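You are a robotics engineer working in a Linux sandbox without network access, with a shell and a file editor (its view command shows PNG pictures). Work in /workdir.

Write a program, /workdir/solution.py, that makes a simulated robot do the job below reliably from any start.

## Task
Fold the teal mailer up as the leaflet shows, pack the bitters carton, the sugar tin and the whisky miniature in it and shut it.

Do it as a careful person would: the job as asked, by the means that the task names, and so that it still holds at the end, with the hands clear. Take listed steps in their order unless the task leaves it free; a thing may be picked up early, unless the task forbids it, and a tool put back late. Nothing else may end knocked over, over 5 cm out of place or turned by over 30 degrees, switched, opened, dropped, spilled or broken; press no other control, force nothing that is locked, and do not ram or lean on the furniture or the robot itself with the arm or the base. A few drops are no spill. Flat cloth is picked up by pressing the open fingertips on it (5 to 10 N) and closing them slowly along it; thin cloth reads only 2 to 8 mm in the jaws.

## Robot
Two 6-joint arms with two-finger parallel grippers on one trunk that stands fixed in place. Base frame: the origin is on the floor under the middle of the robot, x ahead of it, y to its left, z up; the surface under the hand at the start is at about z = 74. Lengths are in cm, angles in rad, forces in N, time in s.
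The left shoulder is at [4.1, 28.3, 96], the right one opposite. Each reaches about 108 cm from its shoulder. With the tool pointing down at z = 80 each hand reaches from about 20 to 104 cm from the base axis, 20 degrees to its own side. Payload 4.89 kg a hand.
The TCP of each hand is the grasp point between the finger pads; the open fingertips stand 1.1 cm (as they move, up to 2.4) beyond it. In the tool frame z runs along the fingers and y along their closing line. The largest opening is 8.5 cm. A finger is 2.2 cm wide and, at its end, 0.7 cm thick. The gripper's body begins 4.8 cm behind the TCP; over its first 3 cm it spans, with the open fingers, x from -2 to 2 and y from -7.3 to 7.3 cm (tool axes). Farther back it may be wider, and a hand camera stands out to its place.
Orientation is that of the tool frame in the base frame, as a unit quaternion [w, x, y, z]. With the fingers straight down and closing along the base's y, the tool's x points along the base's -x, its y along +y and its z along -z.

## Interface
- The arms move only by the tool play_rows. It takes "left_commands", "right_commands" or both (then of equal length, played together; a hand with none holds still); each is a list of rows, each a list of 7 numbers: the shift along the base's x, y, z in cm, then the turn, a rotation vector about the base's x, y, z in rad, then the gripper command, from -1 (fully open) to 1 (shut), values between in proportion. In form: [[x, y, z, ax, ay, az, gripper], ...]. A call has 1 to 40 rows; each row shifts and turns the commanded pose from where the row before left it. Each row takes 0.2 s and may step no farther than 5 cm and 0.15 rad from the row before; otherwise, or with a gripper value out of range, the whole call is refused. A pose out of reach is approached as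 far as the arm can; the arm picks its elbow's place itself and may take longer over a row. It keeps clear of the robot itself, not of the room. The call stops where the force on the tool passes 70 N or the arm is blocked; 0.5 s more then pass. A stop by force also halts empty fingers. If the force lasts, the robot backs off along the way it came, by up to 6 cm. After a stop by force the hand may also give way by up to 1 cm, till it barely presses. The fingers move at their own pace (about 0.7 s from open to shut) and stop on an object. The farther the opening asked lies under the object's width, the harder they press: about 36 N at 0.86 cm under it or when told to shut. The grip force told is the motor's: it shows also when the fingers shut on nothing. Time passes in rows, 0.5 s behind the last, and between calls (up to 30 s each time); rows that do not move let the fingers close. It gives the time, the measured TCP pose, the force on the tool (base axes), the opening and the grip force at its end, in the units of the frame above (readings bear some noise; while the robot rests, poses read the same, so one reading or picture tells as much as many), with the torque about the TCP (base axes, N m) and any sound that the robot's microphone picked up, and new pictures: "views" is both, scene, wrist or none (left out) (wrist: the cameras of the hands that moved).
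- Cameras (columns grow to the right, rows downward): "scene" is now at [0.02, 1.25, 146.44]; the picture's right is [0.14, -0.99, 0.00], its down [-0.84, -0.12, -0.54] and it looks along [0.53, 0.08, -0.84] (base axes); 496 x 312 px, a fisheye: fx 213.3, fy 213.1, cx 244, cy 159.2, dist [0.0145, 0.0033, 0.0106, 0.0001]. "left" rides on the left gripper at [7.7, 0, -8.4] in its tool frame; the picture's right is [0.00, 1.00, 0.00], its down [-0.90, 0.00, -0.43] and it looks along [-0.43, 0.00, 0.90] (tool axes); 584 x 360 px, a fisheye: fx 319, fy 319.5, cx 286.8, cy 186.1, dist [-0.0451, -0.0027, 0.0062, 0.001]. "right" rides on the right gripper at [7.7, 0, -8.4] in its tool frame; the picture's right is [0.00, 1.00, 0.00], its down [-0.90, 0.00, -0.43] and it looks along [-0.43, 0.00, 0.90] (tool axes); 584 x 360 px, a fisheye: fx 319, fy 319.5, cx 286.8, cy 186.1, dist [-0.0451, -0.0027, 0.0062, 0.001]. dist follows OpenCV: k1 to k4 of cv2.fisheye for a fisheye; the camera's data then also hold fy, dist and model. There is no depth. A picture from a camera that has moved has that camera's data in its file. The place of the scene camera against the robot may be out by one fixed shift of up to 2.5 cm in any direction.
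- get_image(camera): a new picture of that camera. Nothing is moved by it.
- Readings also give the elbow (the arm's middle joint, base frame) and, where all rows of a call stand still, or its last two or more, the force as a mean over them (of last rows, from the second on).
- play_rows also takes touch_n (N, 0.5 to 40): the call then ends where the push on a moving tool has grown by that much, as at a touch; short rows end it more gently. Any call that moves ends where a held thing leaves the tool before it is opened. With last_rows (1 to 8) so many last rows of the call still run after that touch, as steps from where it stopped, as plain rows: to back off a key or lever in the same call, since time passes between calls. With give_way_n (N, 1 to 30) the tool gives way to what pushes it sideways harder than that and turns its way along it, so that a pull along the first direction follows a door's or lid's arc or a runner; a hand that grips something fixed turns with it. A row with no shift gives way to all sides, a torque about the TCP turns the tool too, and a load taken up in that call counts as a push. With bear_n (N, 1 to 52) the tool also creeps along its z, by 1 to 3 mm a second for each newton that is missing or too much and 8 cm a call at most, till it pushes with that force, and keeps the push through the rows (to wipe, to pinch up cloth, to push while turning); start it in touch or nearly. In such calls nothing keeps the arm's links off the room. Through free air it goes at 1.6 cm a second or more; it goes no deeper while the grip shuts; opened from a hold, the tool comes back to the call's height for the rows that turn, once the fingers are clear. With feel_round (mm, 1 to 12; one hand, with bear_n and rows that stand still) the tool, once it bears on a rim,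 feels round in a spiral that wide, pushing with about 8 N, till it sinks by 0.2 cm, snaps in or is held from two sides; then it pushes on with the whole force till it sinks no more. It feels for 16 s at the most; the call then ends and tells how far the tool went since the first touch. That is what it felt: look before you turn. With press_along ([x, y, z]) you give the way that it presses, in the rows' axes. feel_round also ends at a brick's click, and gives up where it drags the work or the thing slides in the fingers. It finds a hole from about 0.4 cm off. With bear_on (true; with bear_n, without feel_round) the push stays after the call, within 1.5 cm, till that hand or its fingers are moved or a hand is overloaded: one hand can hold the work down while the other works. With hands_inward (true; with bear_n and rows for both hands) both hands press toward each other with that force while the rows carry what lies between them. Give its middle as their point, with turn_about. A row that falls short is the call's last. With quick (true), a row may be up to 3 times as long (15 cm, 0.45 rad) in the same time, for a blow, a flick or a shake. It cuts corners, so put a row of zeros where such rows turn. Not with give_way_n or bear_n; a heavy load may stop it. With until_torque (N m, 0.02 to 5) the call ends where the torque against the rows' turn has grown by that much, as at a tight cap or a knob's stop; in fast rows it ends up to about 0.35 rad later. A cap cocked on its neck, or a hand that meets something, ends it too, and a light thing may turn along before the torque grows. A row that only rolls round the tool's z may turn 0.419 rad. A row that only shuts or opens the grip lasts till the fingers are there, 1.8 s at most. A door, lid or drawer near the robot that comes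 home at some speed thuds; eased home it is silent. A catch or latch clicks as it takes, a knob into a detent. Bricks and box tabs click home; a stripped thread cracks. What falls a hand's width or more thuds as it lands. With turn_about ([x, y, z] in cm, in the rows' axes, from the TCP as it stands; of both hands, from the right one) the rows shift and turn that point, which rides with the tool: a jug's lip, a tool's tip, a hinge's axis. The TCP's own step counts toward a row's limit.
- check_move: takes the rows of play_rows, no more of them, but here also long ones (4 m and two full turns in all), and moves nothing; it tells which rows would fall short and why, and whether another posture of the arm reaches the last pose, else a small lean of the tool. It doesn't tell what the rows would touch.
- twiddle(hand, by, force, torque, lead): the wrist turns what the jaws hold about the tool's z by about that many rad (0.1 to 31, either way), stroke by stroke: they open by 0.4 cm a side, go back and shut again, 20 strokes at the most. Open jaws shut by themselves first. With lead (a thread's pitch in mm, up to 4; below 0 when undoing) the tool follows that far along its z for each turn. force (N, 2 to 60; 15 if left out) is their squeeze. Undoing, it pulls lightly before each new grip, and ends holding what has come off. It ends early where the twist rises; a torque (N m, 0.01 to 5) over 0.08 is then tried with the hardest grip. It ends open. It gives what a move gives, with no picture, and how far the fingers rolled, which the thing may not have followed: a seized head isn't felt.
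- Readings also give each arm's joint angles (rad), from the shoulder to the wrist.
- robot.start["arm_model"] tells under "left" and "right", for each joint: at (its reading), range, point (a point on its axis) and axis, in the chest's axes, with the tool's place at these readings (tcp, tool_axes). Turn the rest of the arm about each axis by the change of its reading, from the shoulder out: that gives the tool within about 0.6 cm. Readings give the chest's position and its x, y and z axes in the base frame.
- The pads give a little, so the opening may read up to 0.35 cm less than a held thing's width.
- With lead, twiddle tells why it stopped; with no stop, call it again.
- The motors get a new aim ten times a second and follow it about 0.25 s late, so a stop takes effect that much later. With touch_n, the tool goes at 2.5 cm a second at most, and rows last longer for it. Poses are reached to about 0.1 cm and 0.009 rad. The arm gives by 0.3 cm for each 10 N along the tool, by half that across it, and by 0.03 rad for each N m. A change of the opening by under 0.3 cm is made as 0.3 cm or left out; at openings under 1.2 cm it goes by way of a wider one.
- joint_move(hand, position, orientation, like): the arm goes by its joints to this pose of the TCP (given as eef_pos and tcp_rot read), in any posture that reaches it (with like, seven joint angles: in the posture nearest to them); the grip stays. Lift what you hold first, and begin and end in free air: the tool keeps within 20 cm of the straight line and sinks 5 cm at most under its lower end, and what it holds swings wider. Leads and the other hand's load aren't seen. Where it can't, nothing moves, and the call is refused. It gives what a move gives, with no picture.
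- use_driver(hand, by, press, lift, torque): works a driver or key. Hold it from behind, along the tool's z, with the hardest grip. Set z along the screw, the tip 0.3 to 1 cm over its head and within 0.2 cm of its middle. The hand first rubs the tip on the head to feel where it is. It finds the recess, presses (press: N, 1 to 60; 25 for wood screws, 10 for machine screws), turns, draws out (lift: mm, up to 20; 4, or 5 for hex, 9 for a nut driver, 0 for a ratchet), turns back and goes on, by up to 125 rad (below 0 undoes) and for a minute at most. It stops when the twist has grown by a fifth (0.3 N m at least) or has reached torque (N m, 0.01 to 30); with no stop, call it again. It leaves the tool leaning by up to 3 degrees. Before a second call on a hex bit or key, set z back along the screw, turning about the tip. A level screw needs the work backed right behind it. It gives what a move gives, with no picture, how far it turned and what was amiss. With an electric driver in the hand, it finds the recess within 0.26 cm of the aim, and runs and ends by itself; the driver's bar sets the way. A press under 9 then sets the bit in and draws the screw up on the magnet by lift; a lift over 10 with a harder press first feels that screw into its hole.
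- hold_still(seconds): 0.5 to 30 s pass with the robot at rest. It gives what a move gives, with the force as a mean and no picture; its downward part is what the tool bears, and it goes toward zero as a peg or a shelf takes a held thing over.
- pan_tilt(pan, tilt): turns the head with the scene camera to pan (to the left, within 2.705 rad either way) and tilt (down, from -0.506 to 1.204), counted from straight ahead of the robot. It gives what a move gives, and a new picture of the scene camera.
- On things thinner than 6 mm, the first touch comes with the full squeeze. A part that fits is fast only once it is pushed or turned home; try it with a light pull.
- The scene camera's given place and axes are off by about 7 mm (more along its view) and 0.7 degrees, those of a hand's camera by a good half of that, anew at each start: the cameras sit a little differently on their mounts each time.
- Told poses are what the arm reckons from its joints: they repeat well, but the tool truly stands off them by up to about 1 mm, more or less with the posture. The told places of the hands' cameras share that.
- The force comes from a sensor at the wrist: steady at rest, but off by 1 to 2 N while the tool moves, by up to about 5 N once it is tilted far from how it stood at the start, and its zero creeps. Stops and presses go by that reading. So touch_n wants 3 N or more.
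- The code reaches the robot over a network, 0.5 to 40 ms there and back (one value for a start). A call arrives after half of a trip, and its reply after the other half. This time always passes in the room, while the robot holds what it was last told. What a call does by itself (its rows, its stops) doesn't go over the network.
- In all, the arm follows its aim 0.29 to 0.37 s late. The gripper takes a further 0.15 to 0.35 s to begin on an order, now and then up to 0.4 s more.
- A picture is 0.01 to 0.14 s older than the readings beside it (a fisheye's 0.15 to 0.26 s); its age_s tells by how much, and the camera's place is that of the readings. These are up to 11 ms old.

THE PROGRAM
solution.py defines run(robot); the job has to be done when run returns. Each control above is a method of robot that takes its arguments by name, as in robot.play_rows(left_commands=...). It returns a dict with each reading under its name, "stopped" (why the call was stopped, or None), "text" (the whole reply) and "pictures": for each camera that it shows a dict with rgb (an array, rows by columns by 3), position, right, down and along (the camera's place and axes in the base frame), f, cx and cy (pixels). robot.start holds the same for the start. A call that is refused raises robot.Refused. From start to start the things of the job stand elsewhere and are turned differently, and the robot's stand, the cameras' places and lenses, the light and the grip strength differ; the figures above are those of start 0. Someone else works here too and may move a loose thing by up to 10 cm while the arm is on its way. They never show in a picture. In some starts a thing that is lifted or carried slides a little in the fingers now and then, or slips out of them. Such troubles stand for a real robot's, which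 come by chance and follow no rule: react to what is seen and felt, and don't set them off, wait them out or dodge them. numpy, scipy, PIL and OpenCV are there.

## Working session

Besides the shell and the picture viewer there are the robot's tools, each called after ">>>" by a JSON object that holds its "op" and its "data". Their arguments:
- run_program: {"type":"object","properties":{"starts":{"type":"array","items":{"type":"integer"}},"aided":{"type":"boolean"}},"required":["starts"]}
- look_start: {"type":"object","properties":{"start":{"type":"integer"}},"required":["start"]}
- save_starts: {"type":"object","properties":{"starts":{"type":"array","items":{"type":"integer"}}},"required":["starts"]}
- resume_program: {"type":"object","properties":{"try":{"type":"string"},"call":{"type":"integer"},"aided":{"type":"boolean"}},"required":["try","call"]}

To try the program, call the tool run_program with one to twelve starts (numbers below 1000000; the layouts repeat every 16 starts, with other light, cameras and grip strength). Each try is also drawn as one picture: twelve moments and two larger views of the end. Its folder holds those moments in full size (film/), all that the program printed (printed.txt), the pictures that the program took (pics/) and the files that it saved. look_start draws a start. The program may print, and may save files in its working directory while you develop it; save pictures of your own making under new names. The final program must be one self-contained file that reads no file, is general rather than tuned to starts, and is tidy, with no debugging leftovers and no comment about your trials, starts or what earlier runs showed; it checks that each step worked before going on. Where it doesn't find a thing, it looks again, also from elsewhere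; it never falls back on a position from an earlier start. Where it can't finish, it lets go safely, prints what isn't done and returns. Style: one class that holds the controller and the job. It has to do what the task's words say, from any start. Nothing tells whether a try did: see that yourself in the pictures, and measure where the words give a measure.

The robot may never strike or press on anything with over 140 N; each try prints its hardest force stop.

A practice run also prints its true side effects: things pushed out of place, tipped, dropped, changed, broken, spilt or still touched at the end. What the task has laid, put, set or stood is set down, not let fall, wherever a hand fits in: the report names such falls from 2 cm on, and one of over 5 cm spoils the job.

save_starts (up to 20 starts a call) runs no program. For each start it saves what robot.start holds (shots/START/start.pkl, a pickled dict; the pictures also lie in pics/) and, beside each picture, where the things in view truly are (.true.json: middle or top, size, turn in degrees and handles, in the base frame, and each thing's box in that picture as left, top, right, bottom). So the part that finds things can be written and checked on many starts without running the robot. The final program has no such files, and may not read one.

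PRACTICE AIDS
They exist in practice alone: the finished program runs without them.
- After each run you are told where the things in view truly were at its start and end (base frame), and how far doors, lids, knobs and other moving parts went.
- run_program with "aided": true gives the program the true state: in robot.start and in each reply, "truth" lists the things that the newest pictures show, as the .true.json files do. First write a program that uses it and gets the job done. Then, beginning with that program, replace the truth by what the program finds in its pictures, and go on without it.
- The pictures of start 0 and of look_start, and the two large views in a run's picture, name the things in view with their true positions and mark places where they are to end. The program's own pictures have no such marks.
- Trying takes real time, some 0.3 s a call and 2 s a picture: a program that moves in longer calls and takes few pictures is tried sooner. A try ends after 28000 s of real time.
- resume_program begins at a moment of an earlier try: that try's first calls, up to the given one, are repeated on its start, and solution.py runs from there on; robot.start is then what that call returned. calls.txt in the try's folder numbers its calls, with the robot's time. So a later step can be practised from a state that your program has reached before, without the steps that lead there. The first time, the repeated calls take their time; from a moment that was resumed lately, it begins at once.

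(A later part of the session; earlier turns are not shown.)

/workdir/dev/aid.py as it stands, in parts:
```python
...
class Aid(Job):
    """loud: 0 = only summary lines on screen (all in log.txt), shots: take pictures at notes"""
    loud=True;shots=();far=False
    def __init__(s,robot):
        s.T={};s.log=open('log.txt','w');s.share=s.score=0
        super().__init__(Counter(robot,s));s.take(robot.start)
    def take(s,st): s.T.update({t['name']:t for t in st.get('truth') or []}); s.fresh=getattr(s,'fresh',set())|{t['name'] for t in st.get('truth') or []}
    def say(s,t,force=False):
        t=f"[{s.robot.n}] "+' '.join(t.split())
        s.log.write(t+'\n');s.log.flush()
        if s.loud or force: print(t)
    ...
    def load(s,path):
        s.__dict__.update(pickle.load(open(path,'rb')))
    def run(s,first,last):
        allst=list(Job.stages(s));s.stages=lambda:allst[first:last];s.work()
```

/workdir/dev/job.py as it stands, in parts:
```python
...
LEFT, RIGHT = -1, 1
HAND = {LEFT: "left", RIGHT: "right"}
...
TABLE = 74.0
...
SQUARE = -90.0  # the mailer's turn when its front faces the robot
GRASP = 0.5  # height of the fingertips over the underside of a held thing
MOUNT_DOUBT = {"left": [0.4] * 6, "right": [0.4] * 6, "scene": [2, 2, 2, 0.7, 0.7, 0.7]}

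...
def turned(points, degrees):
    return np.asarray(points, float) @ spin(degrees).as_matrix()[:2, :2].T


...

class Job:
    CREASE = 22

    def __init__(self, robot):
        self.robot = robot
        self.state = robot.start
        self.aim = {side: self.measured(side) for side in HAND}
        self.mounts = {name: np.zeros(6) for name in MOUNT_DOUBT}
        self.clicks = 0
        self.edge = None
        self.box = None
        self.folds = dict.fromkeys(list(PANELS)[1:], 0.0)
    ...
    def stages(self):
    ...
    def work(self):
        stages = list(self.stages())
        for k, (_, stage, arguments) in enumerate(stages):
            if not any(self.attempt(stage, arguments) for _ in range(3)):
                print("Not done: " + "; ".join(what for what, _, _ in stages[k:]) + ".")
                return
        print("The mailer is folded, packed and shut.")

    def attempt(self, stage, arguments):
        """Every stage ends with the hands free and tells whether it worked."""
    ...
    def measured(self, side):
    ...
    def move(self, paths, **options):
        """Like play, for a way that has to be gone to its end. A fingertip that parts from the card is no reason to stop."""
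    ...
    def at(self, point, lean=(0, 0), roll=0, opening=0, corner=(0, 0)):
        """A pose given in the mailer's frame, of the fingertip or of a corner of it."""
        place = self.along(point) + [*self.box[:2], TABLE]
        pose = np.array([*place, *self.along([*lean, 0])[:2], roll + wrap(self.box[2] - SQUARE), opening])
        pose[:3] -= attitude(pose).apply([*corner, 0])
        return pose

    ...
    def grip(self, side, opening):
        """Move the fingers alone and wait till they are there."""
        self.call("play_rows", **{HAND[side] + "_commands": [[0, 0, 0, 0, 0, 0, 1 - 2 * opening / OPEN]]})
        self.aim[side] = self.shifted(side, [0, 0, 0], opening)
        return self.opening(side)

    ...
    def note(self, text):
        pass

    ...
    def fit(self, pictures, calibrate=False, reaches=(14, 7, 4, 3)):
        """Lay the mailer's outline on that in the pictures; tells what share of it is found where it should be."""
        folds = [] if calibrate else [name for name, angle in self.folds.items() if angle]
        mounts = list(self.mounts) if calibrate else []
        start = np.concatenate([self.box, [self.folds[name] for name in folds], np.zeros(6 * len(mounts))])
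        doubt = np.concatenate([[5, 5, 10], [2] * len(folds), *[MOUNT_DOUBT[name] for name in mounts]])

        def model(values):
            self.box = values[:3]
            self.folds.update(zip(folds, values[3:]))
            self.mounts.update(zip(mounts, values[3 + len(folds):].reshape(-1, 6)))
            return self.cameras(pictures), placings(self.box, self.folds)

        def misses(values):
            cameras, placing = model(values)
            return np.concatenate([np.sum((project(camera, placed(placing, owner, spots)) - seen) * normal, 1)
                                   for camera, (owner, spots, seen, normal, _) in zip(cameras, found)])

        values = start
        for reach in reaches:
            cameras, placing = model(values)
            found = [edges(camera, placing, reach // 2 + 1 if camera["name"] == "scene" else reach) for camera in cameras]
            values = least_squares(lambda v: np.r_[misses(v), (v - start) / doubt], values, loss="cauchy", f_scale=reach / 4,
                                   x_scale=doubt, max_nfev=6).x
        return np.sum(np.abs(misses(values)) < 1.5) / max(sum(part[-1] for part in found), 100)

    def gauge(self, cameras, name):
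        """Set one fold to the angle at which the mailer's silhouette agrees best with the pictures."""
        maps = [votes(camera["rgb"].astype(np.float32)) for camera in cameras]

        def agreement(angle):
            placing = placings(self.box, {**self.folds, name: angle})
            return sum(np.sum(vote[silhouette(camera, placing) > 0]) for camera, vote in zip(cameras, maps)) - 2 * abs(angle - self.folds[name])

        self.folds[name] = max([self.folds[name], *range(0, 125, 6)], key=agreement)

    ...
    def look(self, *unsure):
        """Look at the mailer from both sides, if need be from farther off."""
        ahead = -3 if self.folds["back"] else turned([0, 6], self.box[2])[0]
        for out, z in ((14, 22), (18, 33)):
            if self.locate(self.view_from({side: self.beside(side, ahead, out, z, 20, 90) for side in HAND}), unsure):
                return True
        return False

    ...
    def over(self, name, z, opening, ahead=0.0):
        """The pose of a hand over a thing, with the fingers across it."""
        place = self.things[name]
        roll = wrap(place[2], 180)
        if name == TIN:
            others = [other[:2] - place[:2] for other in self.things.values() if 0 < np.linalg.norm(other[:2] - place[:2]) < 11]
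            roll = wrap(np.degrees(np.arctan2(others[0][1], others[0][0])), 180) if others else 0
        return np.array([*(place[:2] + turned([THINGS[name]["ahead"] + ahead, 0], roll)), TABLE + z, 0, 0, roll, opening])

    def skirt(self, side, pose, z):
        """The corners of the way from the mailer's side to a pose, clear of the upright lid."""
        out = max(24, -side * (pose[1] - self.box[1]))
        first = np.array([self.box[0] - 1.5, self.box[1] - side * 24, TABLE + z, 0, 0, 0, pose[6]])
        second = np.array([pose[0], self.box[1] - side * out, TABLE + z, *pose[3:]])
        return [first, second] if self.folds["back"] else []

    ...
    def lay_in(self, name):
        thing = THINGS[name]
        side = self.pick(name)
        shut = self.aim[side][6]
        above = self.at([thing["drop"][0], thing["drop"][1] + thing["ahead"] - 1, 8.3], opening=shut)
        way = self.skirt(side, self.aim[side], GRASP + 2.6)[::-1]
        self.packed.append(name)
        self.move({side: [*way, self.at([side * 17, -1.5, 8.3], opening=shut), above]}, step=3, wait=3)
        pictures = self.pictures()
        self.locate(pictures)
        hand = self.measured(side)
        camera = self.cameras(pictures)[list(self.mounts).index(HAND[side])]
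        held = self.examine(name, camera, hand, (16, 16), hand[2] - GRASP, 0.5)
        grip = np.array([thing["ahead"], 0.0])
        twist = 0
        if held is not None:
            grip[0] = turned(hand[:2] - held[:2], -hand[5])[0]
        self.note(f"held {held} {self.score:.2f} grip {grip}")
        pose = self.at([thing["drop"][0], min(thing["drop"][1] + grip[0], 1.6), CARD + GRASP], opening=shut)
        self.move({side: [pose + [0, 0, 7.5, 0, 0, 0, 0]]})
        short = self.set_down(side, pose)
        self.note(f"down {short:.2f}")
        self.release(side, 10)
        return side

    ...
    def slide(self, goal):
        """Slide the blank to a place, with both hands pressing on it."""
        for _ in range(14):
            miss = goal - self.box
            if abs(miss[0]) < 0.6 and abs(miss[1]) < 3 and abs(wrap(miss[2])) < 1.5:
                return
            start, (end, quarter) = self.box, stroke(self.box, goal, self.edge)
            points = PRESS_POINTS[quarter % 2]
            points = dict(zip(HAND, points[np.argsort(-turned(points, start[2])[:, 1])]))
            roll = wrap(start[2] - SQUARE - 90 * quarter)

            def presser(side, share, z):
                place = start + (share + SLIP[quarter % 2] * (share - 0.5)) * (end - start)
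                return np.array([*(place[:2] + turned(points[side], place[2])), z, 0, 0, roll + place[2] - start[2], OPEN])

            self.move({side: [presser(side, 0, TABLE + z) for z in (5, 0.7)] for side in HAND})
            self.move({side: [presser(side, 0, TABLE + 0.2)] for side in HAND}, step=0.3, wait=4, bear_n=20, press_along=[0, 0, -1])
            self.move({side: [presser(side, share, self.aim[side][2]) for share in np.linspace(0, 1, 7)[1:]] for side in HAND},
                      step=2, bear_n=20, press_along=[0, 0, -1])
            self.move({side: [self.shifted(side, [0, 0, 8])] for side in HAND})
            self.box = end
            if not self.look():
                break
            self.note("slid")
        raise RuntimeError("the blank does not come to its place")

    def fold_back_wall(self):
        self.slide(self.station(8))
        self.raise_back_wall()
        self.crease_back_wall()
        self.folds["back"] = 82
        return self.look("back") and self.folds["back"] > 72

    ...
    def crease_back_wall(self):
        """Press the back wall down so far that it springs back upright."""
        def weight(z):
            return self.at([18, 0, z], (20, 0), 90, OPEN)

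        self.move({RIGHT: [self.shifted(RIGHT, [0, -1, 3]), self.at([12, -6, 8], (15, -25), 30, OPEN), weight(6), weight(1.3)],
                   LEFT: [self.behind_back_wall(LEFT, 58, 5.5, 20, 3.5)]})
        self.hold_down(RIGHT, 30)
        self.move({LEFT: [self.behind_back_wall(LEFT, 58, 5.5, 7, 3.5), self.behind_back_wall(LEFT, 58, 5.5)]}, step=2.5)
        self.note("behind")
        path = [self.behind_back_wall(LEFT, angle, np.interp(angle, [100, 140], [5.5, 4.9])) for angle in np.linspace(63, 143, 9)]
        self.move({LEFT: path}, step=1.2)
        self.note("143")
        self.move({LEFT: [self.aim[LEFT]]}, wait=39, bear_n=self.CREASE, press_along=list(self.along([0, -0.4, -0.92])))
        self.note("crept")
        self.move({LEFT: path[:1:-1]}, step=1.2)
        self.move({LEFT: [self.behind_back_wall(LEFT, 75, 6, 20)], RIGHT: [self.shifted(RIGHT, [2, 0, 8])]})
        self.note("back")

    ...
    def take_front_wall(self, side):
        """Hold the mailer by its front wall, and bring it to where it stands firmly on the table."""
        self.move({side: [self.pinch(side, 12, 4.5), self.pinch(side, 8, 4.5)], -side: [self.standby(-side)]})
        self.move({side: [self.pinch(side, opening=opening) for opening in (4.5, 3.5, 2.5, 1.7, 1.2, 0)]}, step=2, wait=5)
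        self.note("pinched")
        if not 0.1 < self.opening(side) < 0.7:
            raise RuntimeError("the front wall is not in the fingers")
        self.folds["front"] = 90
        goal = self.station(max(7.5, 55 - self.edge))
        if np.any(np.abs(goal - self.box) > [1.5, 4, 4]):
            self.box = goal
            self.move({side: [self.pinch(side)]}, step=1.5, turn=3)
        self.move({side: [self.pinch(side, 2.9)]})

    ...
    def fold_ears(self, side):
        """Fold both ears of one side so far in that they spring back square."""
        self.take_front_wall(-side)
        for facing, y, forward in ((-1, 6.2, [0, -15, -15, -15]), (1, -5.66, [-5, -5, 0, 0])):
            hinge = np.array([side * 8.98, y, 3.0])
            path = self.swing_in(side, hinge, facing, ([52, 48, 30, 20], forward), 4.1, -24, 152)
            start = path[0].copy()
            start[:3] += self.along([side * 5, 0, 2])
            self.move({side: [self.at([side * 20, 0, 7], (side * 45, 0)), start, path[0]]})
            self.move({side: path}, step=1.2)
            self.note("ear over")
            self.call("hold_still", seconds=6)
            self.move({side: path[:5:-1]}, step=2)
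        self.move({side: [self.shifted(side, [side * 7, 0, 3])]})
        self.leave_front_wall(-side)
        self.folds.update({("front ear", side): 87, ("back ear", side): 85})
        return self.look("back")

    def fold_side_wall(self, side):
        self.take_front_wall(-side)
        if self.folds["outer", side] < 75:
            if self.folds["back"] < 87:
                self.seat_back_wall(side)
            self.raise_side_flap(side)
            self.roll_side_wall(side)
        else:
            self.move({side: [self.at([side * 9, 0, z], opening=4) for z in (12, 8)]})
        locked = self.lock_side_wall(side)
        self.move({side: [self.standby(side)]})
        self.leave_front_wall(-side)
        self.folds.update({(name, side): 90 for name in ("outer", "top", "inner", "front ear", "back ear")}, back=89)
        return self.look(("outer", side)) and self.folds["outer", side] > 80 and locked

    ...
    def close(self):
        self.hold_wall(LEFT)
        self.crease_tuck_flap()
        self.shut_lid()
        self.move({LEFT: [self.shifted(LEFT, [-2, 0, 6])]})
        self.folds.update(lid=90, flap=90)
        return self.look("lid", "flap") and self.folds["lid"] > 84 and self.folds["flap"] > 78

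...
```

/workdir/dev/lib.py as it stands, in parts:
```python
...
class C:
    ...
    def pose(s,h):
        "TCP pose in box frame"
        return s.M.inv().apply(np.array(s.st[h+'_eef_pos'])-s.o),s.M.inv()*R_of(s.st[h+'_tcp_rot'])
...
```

```bash
cd /workdir
python3 - <<'E'
s=open('dev/job.py').read()
s=s.replace("class Job:\n    CREASE = 22\n\n","class Job:\n").replace("bear_n=self.CREASE","bear_n=20")
s=s.replace("        self.folds[\"back\"] = 82\n        return self.look(\"back\") and self.folds[\"back\"] > 72","        self.folds[\"back\"] = 88\n        return self.look(\"back\") and self.folds[\"back\"] > 82")
s=s.replace("forward), 4.1, -24, 152)","forward), 4.1, -32, 154)")
open('dev/job.py','w').write(s)
s=open('dev/aid.py').read()
s=s.replace("allst=list(Job.stages(s));s.stages=lambda:allst[first:last];s.work()","""allst=list(Job.stages(s))
        for _,st,a in allst[first:last]:
            if not any(s.attempt(st,a) for _ in range(s.tries)): return""").replace("loud=True;","loud=True;tries=1;")
open('dev/aid.py','w').write(s)
E
cat > solution.py <<'E'
import sys; sys.path.insert(0,'/workdir/dev')
from aid import *
def run(robot):
    j=Aid(robot); j.load('/workdir/runs/037_start2/state32.pkl'); j.loud=False
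    j.aim={s:j.measured(s) for s in HAND}; j.box=np.array([66.22,-.19,-89.97])
    j.run(2,14)
E
```

```text
(no output)
```

>>> {"op": "resume_program", "data": {"try": "040_start2", "call": 59, "aided": true}}

```text
start 2: the program ran to its end; ended at 691 s after 292 calls; force stops 0; side effects: none; picture: runs/043_start2/film.png
truly, at the start (base frame, cm): teal mailer middle [77.2, -2.3, 74.1], turned -23.0 degrees; bitters carton middle [67.3, -33.2, 74.9], turned 158.0 degrees; teal mailer inside top [77.4, -1.9, 74.3], turned -23.0 degrees; sugar tin middle [66.2, -21.1, 74.9], turned 107.0 degrees; whisky miniature middle [73.9, 34.9, 75.0], turned 73.0 degrees; teal mailer left back ear middle [70.0, 10.2, 74.1], turned to 0.0 degrees (shut 90.0, open 0.0); teal mailer left lid wing middle [74.3, 18.1, 74.1], turned to 0.0 degrees (shut 90.0, open 0.0); teal mailer left inner wall middle [59.0, 5.3, 74.1], turned to -0.0 degrees (shut 90.0, open 0.0); teal mailer left wall top middle [62.3, 4.0, 74.1], turned to -0.0 degrees (shut 90.0, open 0.0); teal mailer left outer wall middle [65.6, 2.6, 74.1], turned to -0.0 degrees (shut 90.0, open 0.0); teal mailer left front ear middle [63.2, -5.9, 74.1], turned to -0.0 degrees (shut 90.0, open 0.0); teal mailer lid middle [84.0, 14.0, 74.1], turned to -0.0 degrees (shut 90.0, open 0.0); teal mailer back wall middle [80.7, 5.9, 74.1], turned to -0.0 degrees (shut 90.0, open 0.0); teal mailer front wall middle [73.8, -10.5, 74.1], turned to 0.0 degrees (shut 90.0, open 0.0); teal mailer tuck flap middle [87.3, 21.7, 74.1], turned to -0.0 degrees (shut 90.0, open 0.0); teal mailer right lid wing middle [93.8, 9.9, 74.1], turned to 0.0 degrees (shut 90.0, open 0.0)
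truly, at the end (base frame, cm): teal mailer right wall top middle [65.9, -9.0, 80.7], turned to 87.8 degrees (shut 90.0, open 0.0); teal mailer left wall top middle [65.8, 9.1, 80.7], turned to 88.2 degrees (shut 90.0, open 0.0); teal mailer right lid wing middle [66.0, -8.2, 78.0], turned to 89.1 degrees (shut 90.0, open 0.0); teal mailer left lid wing middle [65.9, 8.3, 78.0], turned to 89.1 degrees (shut 90.0, open 0.0); teal mailer right outer wall middle [65.9, -9.3, 77.4], turned to 89.6 degrees (shut 90.0, open 0.0); teal mailer left outer wall middle [65.8, 9.4, 77.4], turned to 89.6 degrees (shut 90.0, open 0.0); teal mailer right inner wall middle [65.9, -8.6, 77.5], turned to 91.6 degrees (shut 90.0, open 0.0); teal mailer left inner wall middle [65.8, 8.7, 77.5], turned to 91.2 degrees (shut 90.0, open 0.0); teal mailer lid middle [65.9, 0.0, 80.4], turned to 91.3 degrees (shut 90.0, open 0.0); teal mailer front wall middle [60.2, 0.0, 77.4], turned to 89.3 degrees (shut 90.0, open 0.0); teal mailer back wall middle [71.4, 0.1, 77.4], turned to 91.1 degrees (shut 90.0, open 0.0)
truly, parts that move: teal mailer left back ear turns from 90 (shut) to 0 (open) degrees: 0 at the start, -32.7 to 145.9 on the way, 89.5 at the end; teal mailer left lid wing turns from 90 (shut) to 0 (open) degrees: 0 at the start, 0 to 149.1 on the way, 89.1 at the end; teal mailer left inner wall turns from 90 (shut) to 0 (open) degrees: -0 at the start, -0 to 110.2 on the way, 91.2 at the end; teal mailer left wall top turns from 90 (shut) to 0 (open) degrees: -0 at the start, -0.3 to 98.9 on the way, 88.2 at the end; teal mailer left outer wall turns from 90 (shut) to 0 (open) degrees: -0 at the start, -0 to 90.4 on the way, 89.6 at the end; teal mailer left front ear turns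 from 90 (shut) to 0 (open) degrees: -0 at the start, -19.6 to 150.1 on the way, 89.5 at the end; teal mailer lid turns from 90 (shut) to 0 (open) degrees: -0 at the start, -4.5 to 91.3 on the way, 91.3 at the end; teal mailer back wall turns from 90 (shut) to 0 (open) degrees: -0 at the start, -0.6 to 149.4 on the way, 91.1 at the end
[101] ! stopped in row 12 (right hand): the held thing left the tool; the commanded pose is now the measured one
[116] ! heard: click, click
[156] ! heard: click, click
[279] ! stopped in row 6 (right hand): the held thing left the tool; the commanded pose is now the measured one
```

```bash
cd /workdir
cut -c1-230 runs/043_start2/log.txt | sed -n '14,200p' | sed -E 's/ LFe=(8|9)[0-9]//; s/ RFe=(8|9)[0-9]//; s/ true-/ t/'
```

```text
[31] slid:
[35] over: l[-5.06 -2.64 2.58]F[-1. -7. 8.]w0.0 r[3.42 2.05 0.36]F[ 2. -3. 25.]w8.5 t[0.2 0.1 0.1] F=143 B=83 LFe=-16 RFe=-16 LBe=-10 RBe=-14
[38] back: r[10.01 -1.99 14.8 ]F[-1. -0. -0.]w8.5 t[0.2 0.1 0.1] F=85 B=83 LFe=-8 RFe=-8 LBe=-10 RBe=-14
[42] seen True 0.76 [ 60.9 0.08 -90.56] F:85 B:83 | t[0. 0. 0.6] LFe=-8 RFe=-8 LBe=-10 RBe=-14
[42] == fold_front_wall() True t=192 real 112
[44] pinched: r[ 2.98 -5.68 3.21]F[ 0. -0. -1.]w0.3 t[0. 0. 0.6] F=90 B=82 LFe=-8 RFe=-8 RBe=-14
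[48] ear over: l[-6.03 2.92 2.98]F[-0. -0. 1.]w0.0 r[ 2.99 -5.66 3.17]F[-2. -1. 7.]w0.3 t[0. 0. 0.] F=90 B=78 LFe=-8 RFe=-8 LBe=146 RBe=-14
[52] ear over: l[-6.06 -2.5 2.99]F[-0. 0. 1.]w0.0 r[ 3. -5.69 3.12]F[ 1. -3. 11.]w0.3 t[-0.1 0. 0. ] F=90 B=72 LFe=150 RFe=-8 LBe=82 RBe=-14
[62] seen True 0.84 [ 65.63 -0.04 -90.18] F:85 B:73 LFe:87 LBe:83 | t[-0. 0. 0.2] F=85 B=73 RFe=-8 LBe=82 RBe=-14
[62] == fold_ears(-1,) True t=241 real 171
[64] pinched: l[-3.09 -5.6 3.12]F[-0. 0. 0.]w0.3 t[0.1 0. 0.2] F=90 B=73 RFe=-8 LBe=82
[67] ear over: l[-3.13 -5.55 3.09]F[-0. -0. 7.]w0.3 r[5.96 3.01 3.03]F[-0. -1. 1.]w0.0 t[0.2 0.1 1.2] F=90 B=80 RFe=-8 LBe=82 RBe=146
[71] ear over: l[-3.13 -5.58 3.08]F[-3. -1. 8.]w0.3 r[ 5.99 -2.52 3.03]F[ 1. 1. -0.]w0.0 t[0.1 0. 0.2] F=90 B=74 RFe=153 LBe=82 RBe=83
[81] seen True 0.89 [ 65.62 -0.05 -90.1 ] F:86 B:74 LFe:87 LBe:82 RFe:87 RBe:82 | t[-0. 0.1 0.1] F=85 B=74 LBe=82 RBe=83
[81] == fold_ears(1,) True t=289 real 120
[83] pinched: l[-3.05 -5.67 3.21]F[ 0. -0. 1.]w0.3 t[-0. 0.2 0.1] F=90 B=74 LBe=82 RBe=83
[86] seat: l[-3.09 -5.71 3.18]F[-1. -2. 10.]w0.3 r[7.02 6.4 6.69]F[-2. 3. -0.]w0.0 t[-0.1 0.1 0.1] t1 F=91 B=92 LBe=82 RBe=83
[87] seated: l[-3.05 -5.62 3.18]F[1. 1. 6.]w0.3 r[19.97 12.41 4.97]F[-2. 1. 0.]w0.0 t[0.1 0.1 0.1] F=90 B=87 LBe=82
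[88] rocked: l[-3.88 -5.62 4.64]F[1. 0. 1.]w0.3 r[26.88 0. 3.72]F[-2. 1. 0.]w0.0 t[0.1 0.4 0.1] t13 F=90 B=86 LO=12 LBe=82
[90] borne: l[-2.96 -5.58 3.2 ]F[-1. -1. 16.]w0.3 r[20.91 -0.03 2.71]F[ 0. 1. -1.]w0.0 t[0.1 0.1 0.1] F=90 B=85 RO=14 RT=8 RI=7 LBe=82 RBe=83
[91] raised: l[-2.99 -5.57 3.17]F[-0. -0. 14.]w0.3 r[11.33 -0.08 11.48]F[ 1. -0. 0.]w0.0 t[0.2 0.1 1.1] F=90 B=84 RO=81 RT=6 RI=6 LBe=82 RBe=88
[94] over: l[-2.99 -5.59 3.12]F[-1. 0. 13.]w0.3 r[ 7.85 -0.05 3.09]F[-2. 0. 2.]w3.1 t[0.2 0.1 1.1] F=90 B=85 RO=90 RT=94 RI=54 LBe=82 RBe=90
[96] squeezed: l[-2.93 -5.59 3.11]F[ 1. 1. 12.]w0.3 r[ 9.02 -0.05 3.26]F[-0. -2. 7.]w0.9 t[0.2 0.1 0.1] F=90 B=85 RO=90 RT=70 RI=110 LBe=82 RBe=90
[99] foot: l[-2.77 -5.56 3.11]F[ 6. 1. 12.]w0.3 r[10.38 -2.9 1.61]F[-11. -2. -1.]w3.2 t[ 0.2 -0.1 0.1] F=90 B=85 RO=90 RT=70 RI=110 LBe=82 RBe=90
[101] ! stopped in row 12 (right hand): the held thing left the tool; the commanded pose is now the measured one
[103] squeezed: l[-2.98 -5.56 3.09]F[2. 0. 1.]w0.3 r[ 8.97 -0.04 2.96]F[-2. -1. -0.]w0.9 t[0.2 0.1 0.1] F=90 B=85 RO=90 RT=70 RI=110 LBe=82 RBe=90
[106] foot: l[-2.76 -5.52 3.11]F[8. 2. 0.]w0.3 r[10.39 0.94 1.59]F[-9. -3. 1.]w3.1 t[ 0.2 -0.2 0.1] F=90 B=85 RO=90 RT=71 RI=109 LBe=82 RBe=90
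[109] squeezed: l[-3. -5.57 3.1 ]F[ 1. 1. -1.]w0.3 r[ 8.95 -0.02 2.89]F[-1. -1. 0.]w1.0 t[0.2 0.1 0.1] F=90 B=85 RO=90 RT=75 RI=105 LBe=82 RBe=90
[112] foot: l[-2.72 -5.57 3.12]F[9. 2. 1.]w0.3 r[10.39 -1. 1.66]F[-10. -3. 0.]w3.1 t[ 0.2 -0.2 0.1] F=90 B=85 RO=90 RT=76 RI=104 LBe=82 RBe=90
[116] ! heard: click, click
[116] pressed: l[-3. -5.59 3.11]F[ 2. 2. -1.]w0.3 r[8.88 0.03 6.73]F[-1. -7. 27.]w0.0 t[0.2 0.2 1.1] F=90 B=85 RO=90 RT=90 RI=91 LBe=82 RBe=90
[125] seen True 0.89 [ 65.71 -0. -89.4 ] B:88 LFe:87 LBe:82 RFe:77 RBe:75 RO:88 RT:27 RI:157 | t[0.1 0.1 0.4] F=90 B=88 RO=90 RT=89 RI=91 LBe=81 RBe=90
[125] == fold_side_wall(1,) True t=378 real 230
[127] pinched: r[ 2.99 -5.69 3.16]F[-1. -1. 1.]w0.3 t[-0. 0.1 0.4] F=90 B=88 RO=90 RT=89 RI=91 LBe=81 RBe=90
[129] rocked: l[-26.9 -0.02 3.7 ]F[1. 0. 3.]w0.0 r[ 3.9 -5.69 4.56]F[-1. 0. -1.]w0.3 t[-0. -0.3 0.4] t13 F=90 B=88 RO=90 RT=89 RI=91 LBe=81 RBe=90
[131] borne: l[-20.96 -0.01 2.68]F[-1. 0. 2.]w0.0 r[ 2.98 -5.63 3.13]F[ 3. -4. 14.]w0.3 t[-0. 0. 0.4] F=90 B=88 LO=14 LT=8 LI=7 RO=90 RT=89 RI=91 RBe=90
[132] raised: l[-11.41 -0.05 11.48]F[-1. -0. -2.]w0.0 r[ 2.99 -5.62 3.13]F[-0. -1. 15.]w0.3 t[ 0.1 0. -0.6] F=90 LO=81 LT=6 LI=6 RO=90 RT=89 RI=91 LBe=89 RBe=90
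[135] over: l[-7.9 -0.04 3.08]F[ 2. -1. 1.]w3.2 r[ 2.98 -5.61 3.11]F[ 1. -0. 13.]w0.3 t[ 0.1 0. -0.6] F=90 LO=90 LT=99 LI=48 RO=90 RT=89 RI=91 LBe=90 RBe=90
[137] squeezed: l[-9.1 -0.04 3.24]F[-1. -1. 6.]w0.9 r[ 2.87 -5.59 3.11]F[-1. 1. 13.]w0.3 t[0.1 0.2 0.4] F=90 LO=90 LT=70 LI=110 RO=90 RT=89 RI=91 LBe=90
[140] foot: l[-10.43 -2.87 1.6 ]F[12. 0. -2.]w3.2 r[ 2.73 -5.58 3.12]F[-7. -1. 12.]w0.3 t[0.1 0.4 0.4] F=90 LO=90 LT=71 LI=109 RO=90 RT=88 RI=91 LBe=90 RBe=90
[143] squeezed: l[-8.98 -0.04 2.98]F[ 1. -0. -1.]w1.0 r[ 3.01 -5.58 3.11]F[ 0. -1. 14.]w0.3 t[0.1 0. 0.4] F=90 LO=90 LT=77 LI=103 RO=90 RT=88 RI=91 LBe=90
[146] foot: l[-10.39 0.91 1.62]F[11. -4. -2.]w3.1 r[ 2.78 -5.51 3.08]F[-7. 2. 12.]w0.3 t[0.1 0.3 0.4] F=90 LO=90 LT=78 LI=102 RO=90 RT=88 RI=91 LBe=90
[149] squeezed: l[-8.98 0.07 2.89]F[ 2. 1. -1.]w1.0 r[ 3.04 -5.55 3.07]F[ 1. -0. 13.]w0.3 t[0.1 0. 0.4] F=90 LO=90 LT=79 LI=101 RO=90 RT=88 RI=91 LBe=90
[152] foot: l[-10.37 -1. 1.58]F[11. -2. -2.]w3.1 r[ 2.76 -5.57 3.02]F[-7. 2. 11.]w0.3 t[0.1 0.3 0.4] F=90 LO=90 LT=80 LI=100 RO=90 RT=88 RI=91 LBe=90 RBe=90
[156] ! heard: click, click
[156] pressed: l[-8.92 0.06 6.72]F[-0. -5. 25.]w0.0 r[ 3. -5.57 2.99]F[0. 2. 9.]w0.3 t[0.1 0. 0.4] F=90 LO=90 LT=89 LI=91 RO=90 RT=88 RI=91 LBe=90
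[165] seen True 0.86 [ 65.64 -0.02 -89.42] LFe:83 LBe:80 LO:87 LT:196 LI:-21 RFe:78 RBe:77 RO:86 RT:56 RI:131 | t[0.1 0. 0.4] F=90 B=89 LO=90 LT=88 LI=91 RO=90 RT=88 RI=91 LBe=90 RBe=90
[165] == fold_side_wall(-1,) True t=458 real 175
[167] hover sugar tin [ 80.92 -36. 0. ] 1.02: r[36.19 17.43 9.98]F[ 0. -1. 0.]w7.8 t[0.1 0. 0.4] F=90 B=89 LO=90 LT=88 LI=91 RO=90 RT=88 LBe=90 RBe=90
[169] low [ 80.84 -36. 0. ] 1.02: r[36.16 14.87 3.21]F[-0. -0. 0.]w7.8 t[0.1 0. 0.4] F=90 B=89 LO=90 LT=88 RO=90 RT=88 RI=91 RBe=90
[177] seen True 0.81 [ 65.71 -0.01 -89.41] LFe:83 LBe:80 LO:88 LT:196 LI:-21 RFe:78 RBe:76 RO:88 RT:54 RI:136 | t[-0. 0. 0.4] F=90 B=89 LO=90 LT=88 LI=91 RO=90 RT=88 RI=91 RBe=90 sug@[ 2. -3.1 9. ]/-79
[177] held [62.79 -1.98 0. ] 0.71 grip [-0.25 0. ]: r[ 1.94 -3.19 8.39]F[ 0. -0. -1.]w5.2
[179] down -0.07: r[ 1.9 -2.41 0.71]F[-0. 0. -0.]w5.2 t[-0. 0. 0.4] F=90 B=89 LO=90 LT=88 LI=91 RO=90 RT=88 RI=91 RBe=90 sug@[ 1.9 -2.3 1.4]/-79
[183] inside [ 1.82 -2.27] 0.97: r[ 0.05 0.75 13.02]F[-0. -1. 1.]w8.5 t[-0. 0. 0.4] F=90 B=89 LO=90 LT=88 LI=91 RO=90 RT=88 RI=91 RBe=90 sug@[ 1.9 -2.3 1.2]/-80
[189] inside [ 4.73 -2.3 ] 0.93: r[ 0.01 0.7 12.94]F[-0. -0. -0.]w8.5 t[-0. 0. 0.4] F=90 B=89 LO=90 LT=88 LI=91 RO=90 RT=88 RI=91 RBe=90 sug@[ 4.9 -2.5 1.2]/-83
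[190] == pack('sugar tin',) True t=498 real 58
[192] hover bitters carton [ 67.27 -33.28 158. ] 0.99: r[34.51 2.31 9.98]F[-0. 0. 0.]w6.0 t[-0. 0. 0.4] F=90 LO=90 LT=88 LI=91 RO=90 RT=88 RI=91 RBe=90 sug@[ 4.9 -2.5 1.2]/-83
[194] low [ 67.02 -33.11 158. ] 0.97: r[33.28 1.06 3.17]F[-0. -0. 0.]w6.0 t[-0. 0. 0.4] F=90 LO=90 LT=88 RO=90 RT=88 RI=91 RBe=90 sug@[ 4.9 -2.5 1.2]/-83
[202] seen True 0.86 [ 65.72 -0.01 -89.59] LFe:83 LBe:80 LO:88 LT:195 LI:-20 RFe:78 RBe:76 RO:88 RT:49 RI:145 | t[-0. 0. 0.6] F=90 B=89 LO=90 LT=88 LI=91 RO=90 RT=88 RI=91 RBe=90 bit@[-2.6 -0.9 8.8]/-0 sug@[ 4.9 -2.5 1.2]/-82
[202] held [64.69 2.62 0. ] 0.93 grip [0. 0.]: r[-2.65 -1.02 8.26]F[-1. -0. -1.]w3.4
[204] down -0.07: r[-2.61 0.08 0.71]F[-0. 0. 0.]w3.4 t[-0. 0. 0.6] F=90 B=89 LO=90 LT=88 LI=91 RO=90 RT=88 RI=91 bit@[-2.6 0.2 1.2]/-0 sug@[ 4.9 -2.5 1.2]/-82
[208] inside [-2.58 0.18] 0.97: r[ 0.04 0.63 12.93]F[-0. 0. -0.]w8.5 t[-0. 0. 0.6] F=90 B=89 LO=90 LT=88 LI=91 RO=90 RT=88 RI=91 bit@[-2.6 0.2 1.2]/-0 sug@[ 4.9 -2.5 1.2]/-82
[214] inside [-5.5 0.12] 0.94: r[-0.01 0.83 13.01]F[-1. -1. 0.]w8.5 t[-0. 0. 0.6] F=90 B=89 LO=90 LT=88 LI=91 RO=90 RT=88 RI=91 bit@[-5.6 0.1 1.2]/1 sug@[ 4.9 -2.5 1.2]/-82
[215] == pack('bitters carton',) True t=535 real 51
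[217] hover whisky miniature [74.07 34.88 72. ] 0.94: l[-38.08 8.53 10.03]F[0. 0. 0.]w7.0 t[-0. 0. 0.6] F=90 LO=90 LT=88 LI=91 RO=90 RT=88 RI=91 bit@[-5.6 0.1 1.2]/1 sug@[ 4.9 -2.5 1.2]/-82
[219] low [73.99 34.8 73. ] 0.97: l[-35.75 8.85 3.24]F[-0. -0. -0.]w7.0 t[-0. 0. 0.6] LO=90 LT=88 LI=91 RO=90 RT=88 RI=91 bit@[-5.6 0.1 1.2]/1 sug@[ 4.9 -2.5 1.2]/-82
[227] seen True 0.80 [ 65.73 -0.15 -89.23] LFe:80 LBe:76 LO:88 LT:195 LI:-8 RFe:80 RBe:79 RT:27 RI:161 | t[-0. 0.2 0.2] F=90 B=89 LO=90 LT=88 LI=91 RO=90 RT=88 RI=91 whi@[-0.7 -0.9 9. ]/-1 bit@[-5.7 0.1 1.2]/0 su
[227] held [64.89 0.44 1. ] 0.82 grip [0.92 0. ]: l[-0.59 0.09 8.4 ]F[ 0. -0. -2.]w4.4
[229] down 0.12: l[-0.49 1.1 0.9 ]F[ 0. -2. 0.]w4.4 t[0.1 0.2 0.2] t1 F=90 B=88 Lid=-4 LO=90 LT=88 LI=91 RO=90 RT=88 RI=91 whi@[-0.5 0.1 1.5]/0 bit@[-5.7 0.2 1.3]/1t1 sug@[ 4.7 -2.4 1.3]/-83t1
[233] inside [-0.41 0.34] 0.95: l[-0.06 0.78 12.96]F[ 0. 0. -1.]w8.5 t[0.3 0.2 0.2] F=90 B=89 LO=90 LT=88 LI=91 RO=90 RT=88 RI=91 whi@[-0.5 0.3 1.3]/0 bit@[-6.2 0.4 1.2]/2 sug@[ 4.7 -2.2 1.2]/-83
[234] == pack('whisky miniature',) True t=565 real 46
[236] pinched: r[ 3.08 -5.59 3.23]F[-1. -0. -0.]w0.3 t[ 0.1 0.2 -0.8] F=90 B=89 LO=90 LT=88 LI=91 RO=90 RT=88 RI=91 whi@[-0.5 0.1 1.4]/-1 bit@[-6.1 0.3 1.2]/1 sug@[ 4.7 -2.4 1.2]/-83
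[239] wing over: l[-5.17 3.12 11.29]F[-1. 0. 0.]w0.0 r[ 3.13 -5.47 3.23]F[ 2. -0. 7.]w0.3 t[ 0.3 -0. -0.8] F=90 B=90 LO=90 LT=88 LI=91 RO=90 RT=88 RI=91 LW=149 whi@[-0.4 0.2 1.3]/-1 bit@[-6. 0.5 1.2]/0 sug@[ 4.8 -2.3 1.2]/-84
[249] seen True 0.85 [ 65.79 -0.05 -89.76] LFe:83 LBe:78 LW:87 LO:88 LT:184 LI:-8 RFe:78 RBe:75 RO:87 RT:56 RI:139 | t[ 0. 0. -0.2] F=90 B=89 LO=90 LT=88 LI=91 RO=90 RT=88 RI=91 LW=86 whi@[-0.4 0. 1.3]/-0 bit@[-6
[249] == fold_wing(-1,) True t=598 real 90
[251] pinched: l[-3.03 -5.72 3.18]F[1. 1. 1.]w0.3 t[-0.1 0. 0.8] F=90 B=89 LO=90 LT=88 LI=91 RT=88 RI=91 LBe=90 LW=86 whi@[-0.4 -0.1 1.4]/1 bit@[-6. 0. 1.2]/2 sug@[ 4.8 -2.5 1.2]/-82
[254] wing over: l[-3.11 -5.64 3.15]F[2. 2. 6.]w0.3 r[ 5.16 3.26 11.27]F[ 1. -2. -0.]w0.0 t[0.1 0.1 0.8] F=90 B=89 LO=90 LT=88 LI=91 RT=88 RI=91 LBe=90 LW=86 RW=151 whi@[-0.6 0.1 1.4]/1 bit@[-6.2 0.1 1.2]/3 sug@[
[264] seen True 0.84 [ 65.71 0.05 -89.44] LFe:82 LBe:78 LW:87 LO:87 LT:185 LI:-8 RFe:74 RBe:76 RW:87 RO:86 RT:56 RI:132 | t[-0. 0.1 0.4] F=90 B=89 LO=90 LT=88 LI=91 RO=90 RT=88 RI=91 LBe=90 LW=86 RW=87 whi@[-0.5 
[264] == fold_wing(1,) True t=630 real 90
[270] flap pinched: l[-9.8 -0.03 6.39]F[-1. -4. 24.]w8.5 t[0.1 0.1 0.4] F=90 B=89 LO=90 LT=88 LI=91 RT=88 LW=86 RW=87 whi@[-0.5 -0. 1.3]/0 bit@[-6. 0.1 1.2]/1 sug@[ 4.9 -2.5 1.2]/-83
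[271] flap over: l[-9.79 0.04 6.36]F[-1. -2. 24.]w8.5 t[0.1 0.1 0.4] F=90 B=88 T=74 LO=90 LT=88 LI=91 RT=88 LW=86 RW=87 whi@[-0.4 0.1 1.3]/0 bit@[-6. 0.1 1.2]/1 sug@[ 4.9 -2.4 1.2]/-83
[274] flap free: l[-9.82 0.05 6.35]F[-1. -2. 24.]w8.5 t[0.1 0.1 0.4] F=90 B=89 T=39 LO=90 LT=88 LI=91 RT=88 LW=86 RW=87 whi@[-0.4 0.1 1.3]/0 bit@[-6. 0.1 1.2]/1 sug@[ 4.9 -2.4 1.2]/-83
[276] flap 89: l[-9.81 0.04 6.33]F[-1. -2. 24.]w8.5 t[0.1 0.1 0.4] F=90 B=91 Lid=8 T=69 LO=90 LT=88 LI=91 RT=88 RI=91 LW=86 RW=87 whi@[-0.4 0.1 1.3]/0 bit@[-6. 0.2 1.2]/1 sug@[ 4.9 -2.4 1.2]/-83
[277] flap 125: l[-9.81 0.04 6.33]F[-1. -3. 24.]w8.5 r[-0.08 4.14 15.49]F[-0. -1. 6.]w4.2 t[0.1 0.1 0.4] F=90 B=90 Lid=8 T=127 LO=90 LT=88 LI=91 RT=88 LW=86 RW=87 whi@[-0.4 0.1 1.3]/0 bit@[-6. 0.2 1.2]/1 sug@[ 4.9 -2.4 
[278] lid 30: l[-9.82 0.05 6.31]F[-1. -3. 24.]w8.5 r[-0.07 0.12 13.55]F[-0. 0. 3.]w3.7 t[0.1 0.1 0.4] F=90 B=91 Lid=26 T=119 LO=90 LT=88 LI=91 RT=88 LW=86 RW=87 whi@[-0.4 0.1 1.3]/0 bit@[-6. 0.2 1.2]/1 sug@[ 4.9 -2.4 1.
[279] ! stopped in row 6 (right hand): the held thing left the tool; the commanded pose is now the measured one
[280] lid 50: l[-9.82 0.06 6.31]F[-1. -3. 24.]w8.5 r[-0.07 -1.94 11.28]F[-2. -3. 4.]w3.5 t[0.1 0.1 0.4] F=90 B=91 Lid=48 T=116 LO=90 LT=88 LI=91 RT=88 LW=88 RW=88 whi@[-0.4 0.1 1.3]/-1 bit@[-6. 0.2 1.2]/1 sug@[ 4.9 -2.4
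[281] lid 62: l[-9.83 0.03 6.28]F[-0. -3. 24.]w8.5 r[-0.05 -2.64 9.79]F[-1. -5. 5.]w3.5 t[0.1 0.1 0.4] F=90 B=91 Lid=59 T=114 LO=90 LT=88 LI=91 RT=88 LW=89 RW=88 whi@[-0.4 0.1 1.3]/-1 bit@[-6. 0.2 1.2]/1 sug@[ 4.9 -2.4 
[282] lid 70: l[-9.83 0.03 6.28]F[-1. -3. 24.]w8.5 r[-0.04 -3.02 8.7 ]F[-2. -4. 4.]w3.5 t[0.1 0.1 0.4] F=90 Lid=67 T=112 LO=90 LT=88 LI=91 RT=88 LW=89 RW=89 whi@[-0.4 0.1 1.3]/0 bit@[-6. 0.2 1.2]/1 sug@[ 4.9 -2.4
[283] let go: l[-9.82 0. 6.25]F[-1. -2. 24.]w8.5 r[-0.01 -4.85 9.28]F[-0. 3. 2.]w7.1 t[ 0.1 -0. 0.4] F=89 Lid=68 T=104 LO=90 LT=88 LI=91 RT=88 LW=89 RW=89 whi@[-0.4 0.1 1.3]/-1 bit@[-6. 0.2 1.2]/1 sug@[ 4.9 -2.4 
[284] shut: l[-9.81 -0.01 6.24]F[-1. -2. 24.]w8.5 r[ 0.02 -5.42 6.45]F[ 0. -1. 2.]w7.0 t[ 0.1 -0. 0.4] F=89 Lid=91 T=88 LO=90 LT=88 LI=91 RT=88 LW=89 RW=89 whi@[-0.4 0.1 1.3]/-1 bit@[-6. 0.2 1.2]/1 sug@[ 4.9 -2.4
[286] free: l[-9.82 -0.01 6.25]F[-0. -2. 23.]w8.5 r[ 0.03 -5.44 14.46]F[-1. -0. -0.]w7.0 t[ 0.1 -0. 0.4] F=89 B=91 Lid=91 T=88 LO=90 LT=88 LI=91 RT=88 LW=89 RW=89 whi@[-0.4 0.1 1.3]/-1 bit@[-6. 0.2 1.2]/1 sug@[ 4
[292] seen True 0.90 [ 65.77 0.04 -89.56] Lid:124 T:79 LFe:82 LBe:82 LW:93 LT:184 LI:-8 RFe:75 RBe:76 RO:86 RT:56 RI:132 | t[ 0. -0. 0.6] F=89 B=91 Lid=91 T=88 LO=90 LT=88 LI=91 RO=90 RT=88 RI=92 LW=89 RW=89 whi@
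[292] == close() True t=691 real 129
```

View /workdir/runs/043_start2/film.png

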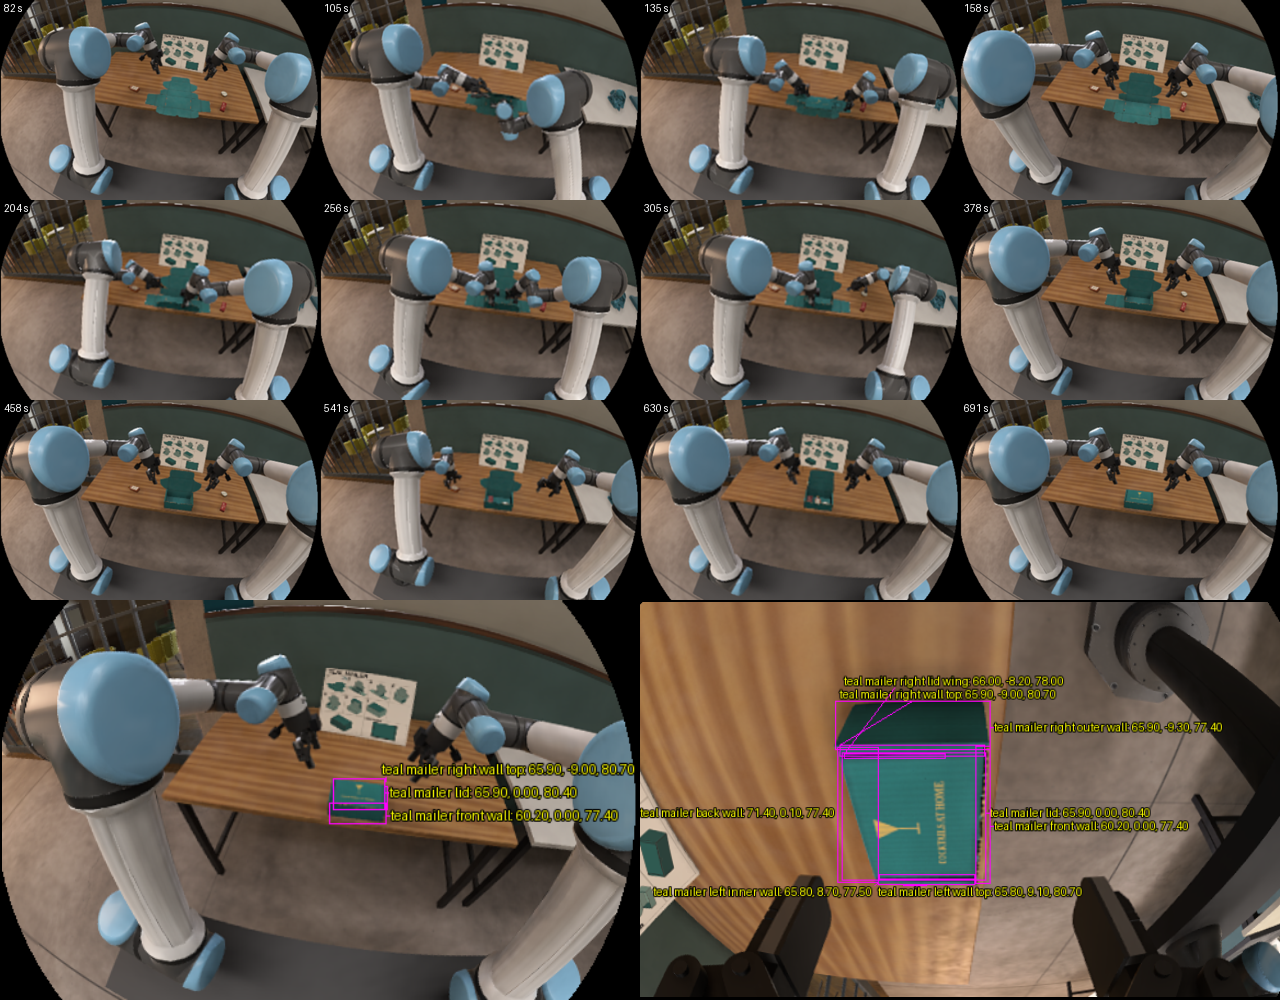

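```bash
cd /workdir; cp dev/job.py dev/job_v2.py; python3 - <<'E'
s=open('dev/job.py').read()
def rep(a,b):
    global s
    assert s.count(a)==1,(s.count(a),a)
    s=s.replace(a,b)
rep('''        """Lay the mailer's outline on that in the pictures; tells what share of it is found where it should be."""
        folds = [] if calibrate else [name for name, angle in self.folds.items() if angle]''','''        """Lay the mailer's outline on that in the pictures; tells what share of it is found where it should be.

        Folds that lie flat or are locked square stay as they are; the others are fitted too.
        """
        folds = [name for name, angle in self.folds.items() if angle not in (0, 90)]''')
rep("*range(0, 125, 6)], key","*range(0, 91, 6)], key")
rep('''        self.folds["front"] = 90
        goal''','''        goal''')
rep('''"front ear", "back ear")}, back=89)''','''"front ear", "back ear")}, front=90, back=89)''')
rep('''        return self.look("lid", "flap") and self.folds["lid"] > 84 and self.folds["flap"] > 78''','''        return self.look("lid") and self.folds["lid"] > 84''')
rep('''GRASP = 0.5  # height of the fingertips over the underside of a held thing
''','''GRASP = 0.55  # height of the fingertips over the underside of a held thing
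STOOP = 5.0  # lean of a hand that holds a thing, which keeps its wrist off the upright lid
''')
rep("TABLE + z, 0, 0, roll, opening])\n\n    def skirt","TABLE + z, *turned([-STOOP, 0], roll), roll, opening])\n\n    def skirt")
rep("self.box[1] - side * 24, TABLE + z, 0, 0, 0, pose[6]])","self.box[1] - side * 24, TABLE + z, -STOOP, 0, 0, pose[6]])")
rep('''thing["ahead"] - 1, 8.3], opening=shut)''','''thing["ahead"] - 1, 8.3], (0, -STOOP), 0, shut)''')
rep("self.at([side * 17, -1.5, 8.3], opening=shut)","self.at([side * 17, -1.5, 8.3], (0, -STOOP), 0, shut)")
rep("CARD + GRASP], opening=shut)","CARD + GRASP], (0, -STOOP), 0, shut)")
open('dev/job.py','w').write(s)
E
ls runs/043_start2/*.pkl
cat > solution.py <<'E'
import sys; sys.path.insert(0,'/workdir/dev')
from aid import *
def run(robot):
    j=Aid(robot); j.load('/workdir/runs/043_start2/state81.pkl')
    j.aim={s:j.measured(s) for s in HAND}; j.aim[LEFT][6]=0; side=RIGHT
    j.move({side: [j.at([side * x, 0, 3.2], opening=opening) for x, opening in ((8.3, 2.5), (8.7, 1.7), (9.0, 1.3))]}, step=0.15)
    for _ in range(3):
        if j.grip(side, 0) <= 1.0: break
    j.note('squeezed')
    for z in (2.8,2.4,2.0):
        j.move({side:[j.at([9,0,z])]},step=.2,wait=2); j.note(f'z{z}')
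E
```

```text
runs/043_start2/state125.pkl
runs/043_start2/state165.pkl
runs/043_start2/state190.pkl
runs/043_start2/state215.pkl
runs/043_start2/state22.pkl
runs/043_start2/state234.pkl
runs/043_start2/state249.pkl
runs/043_start2/state264.pkl
runs/043_start2/state292.pkl
runs/043_start2/state42.pkl
runs/043_start2/state62.pkl
runs/043_start2/state81.pkl
```

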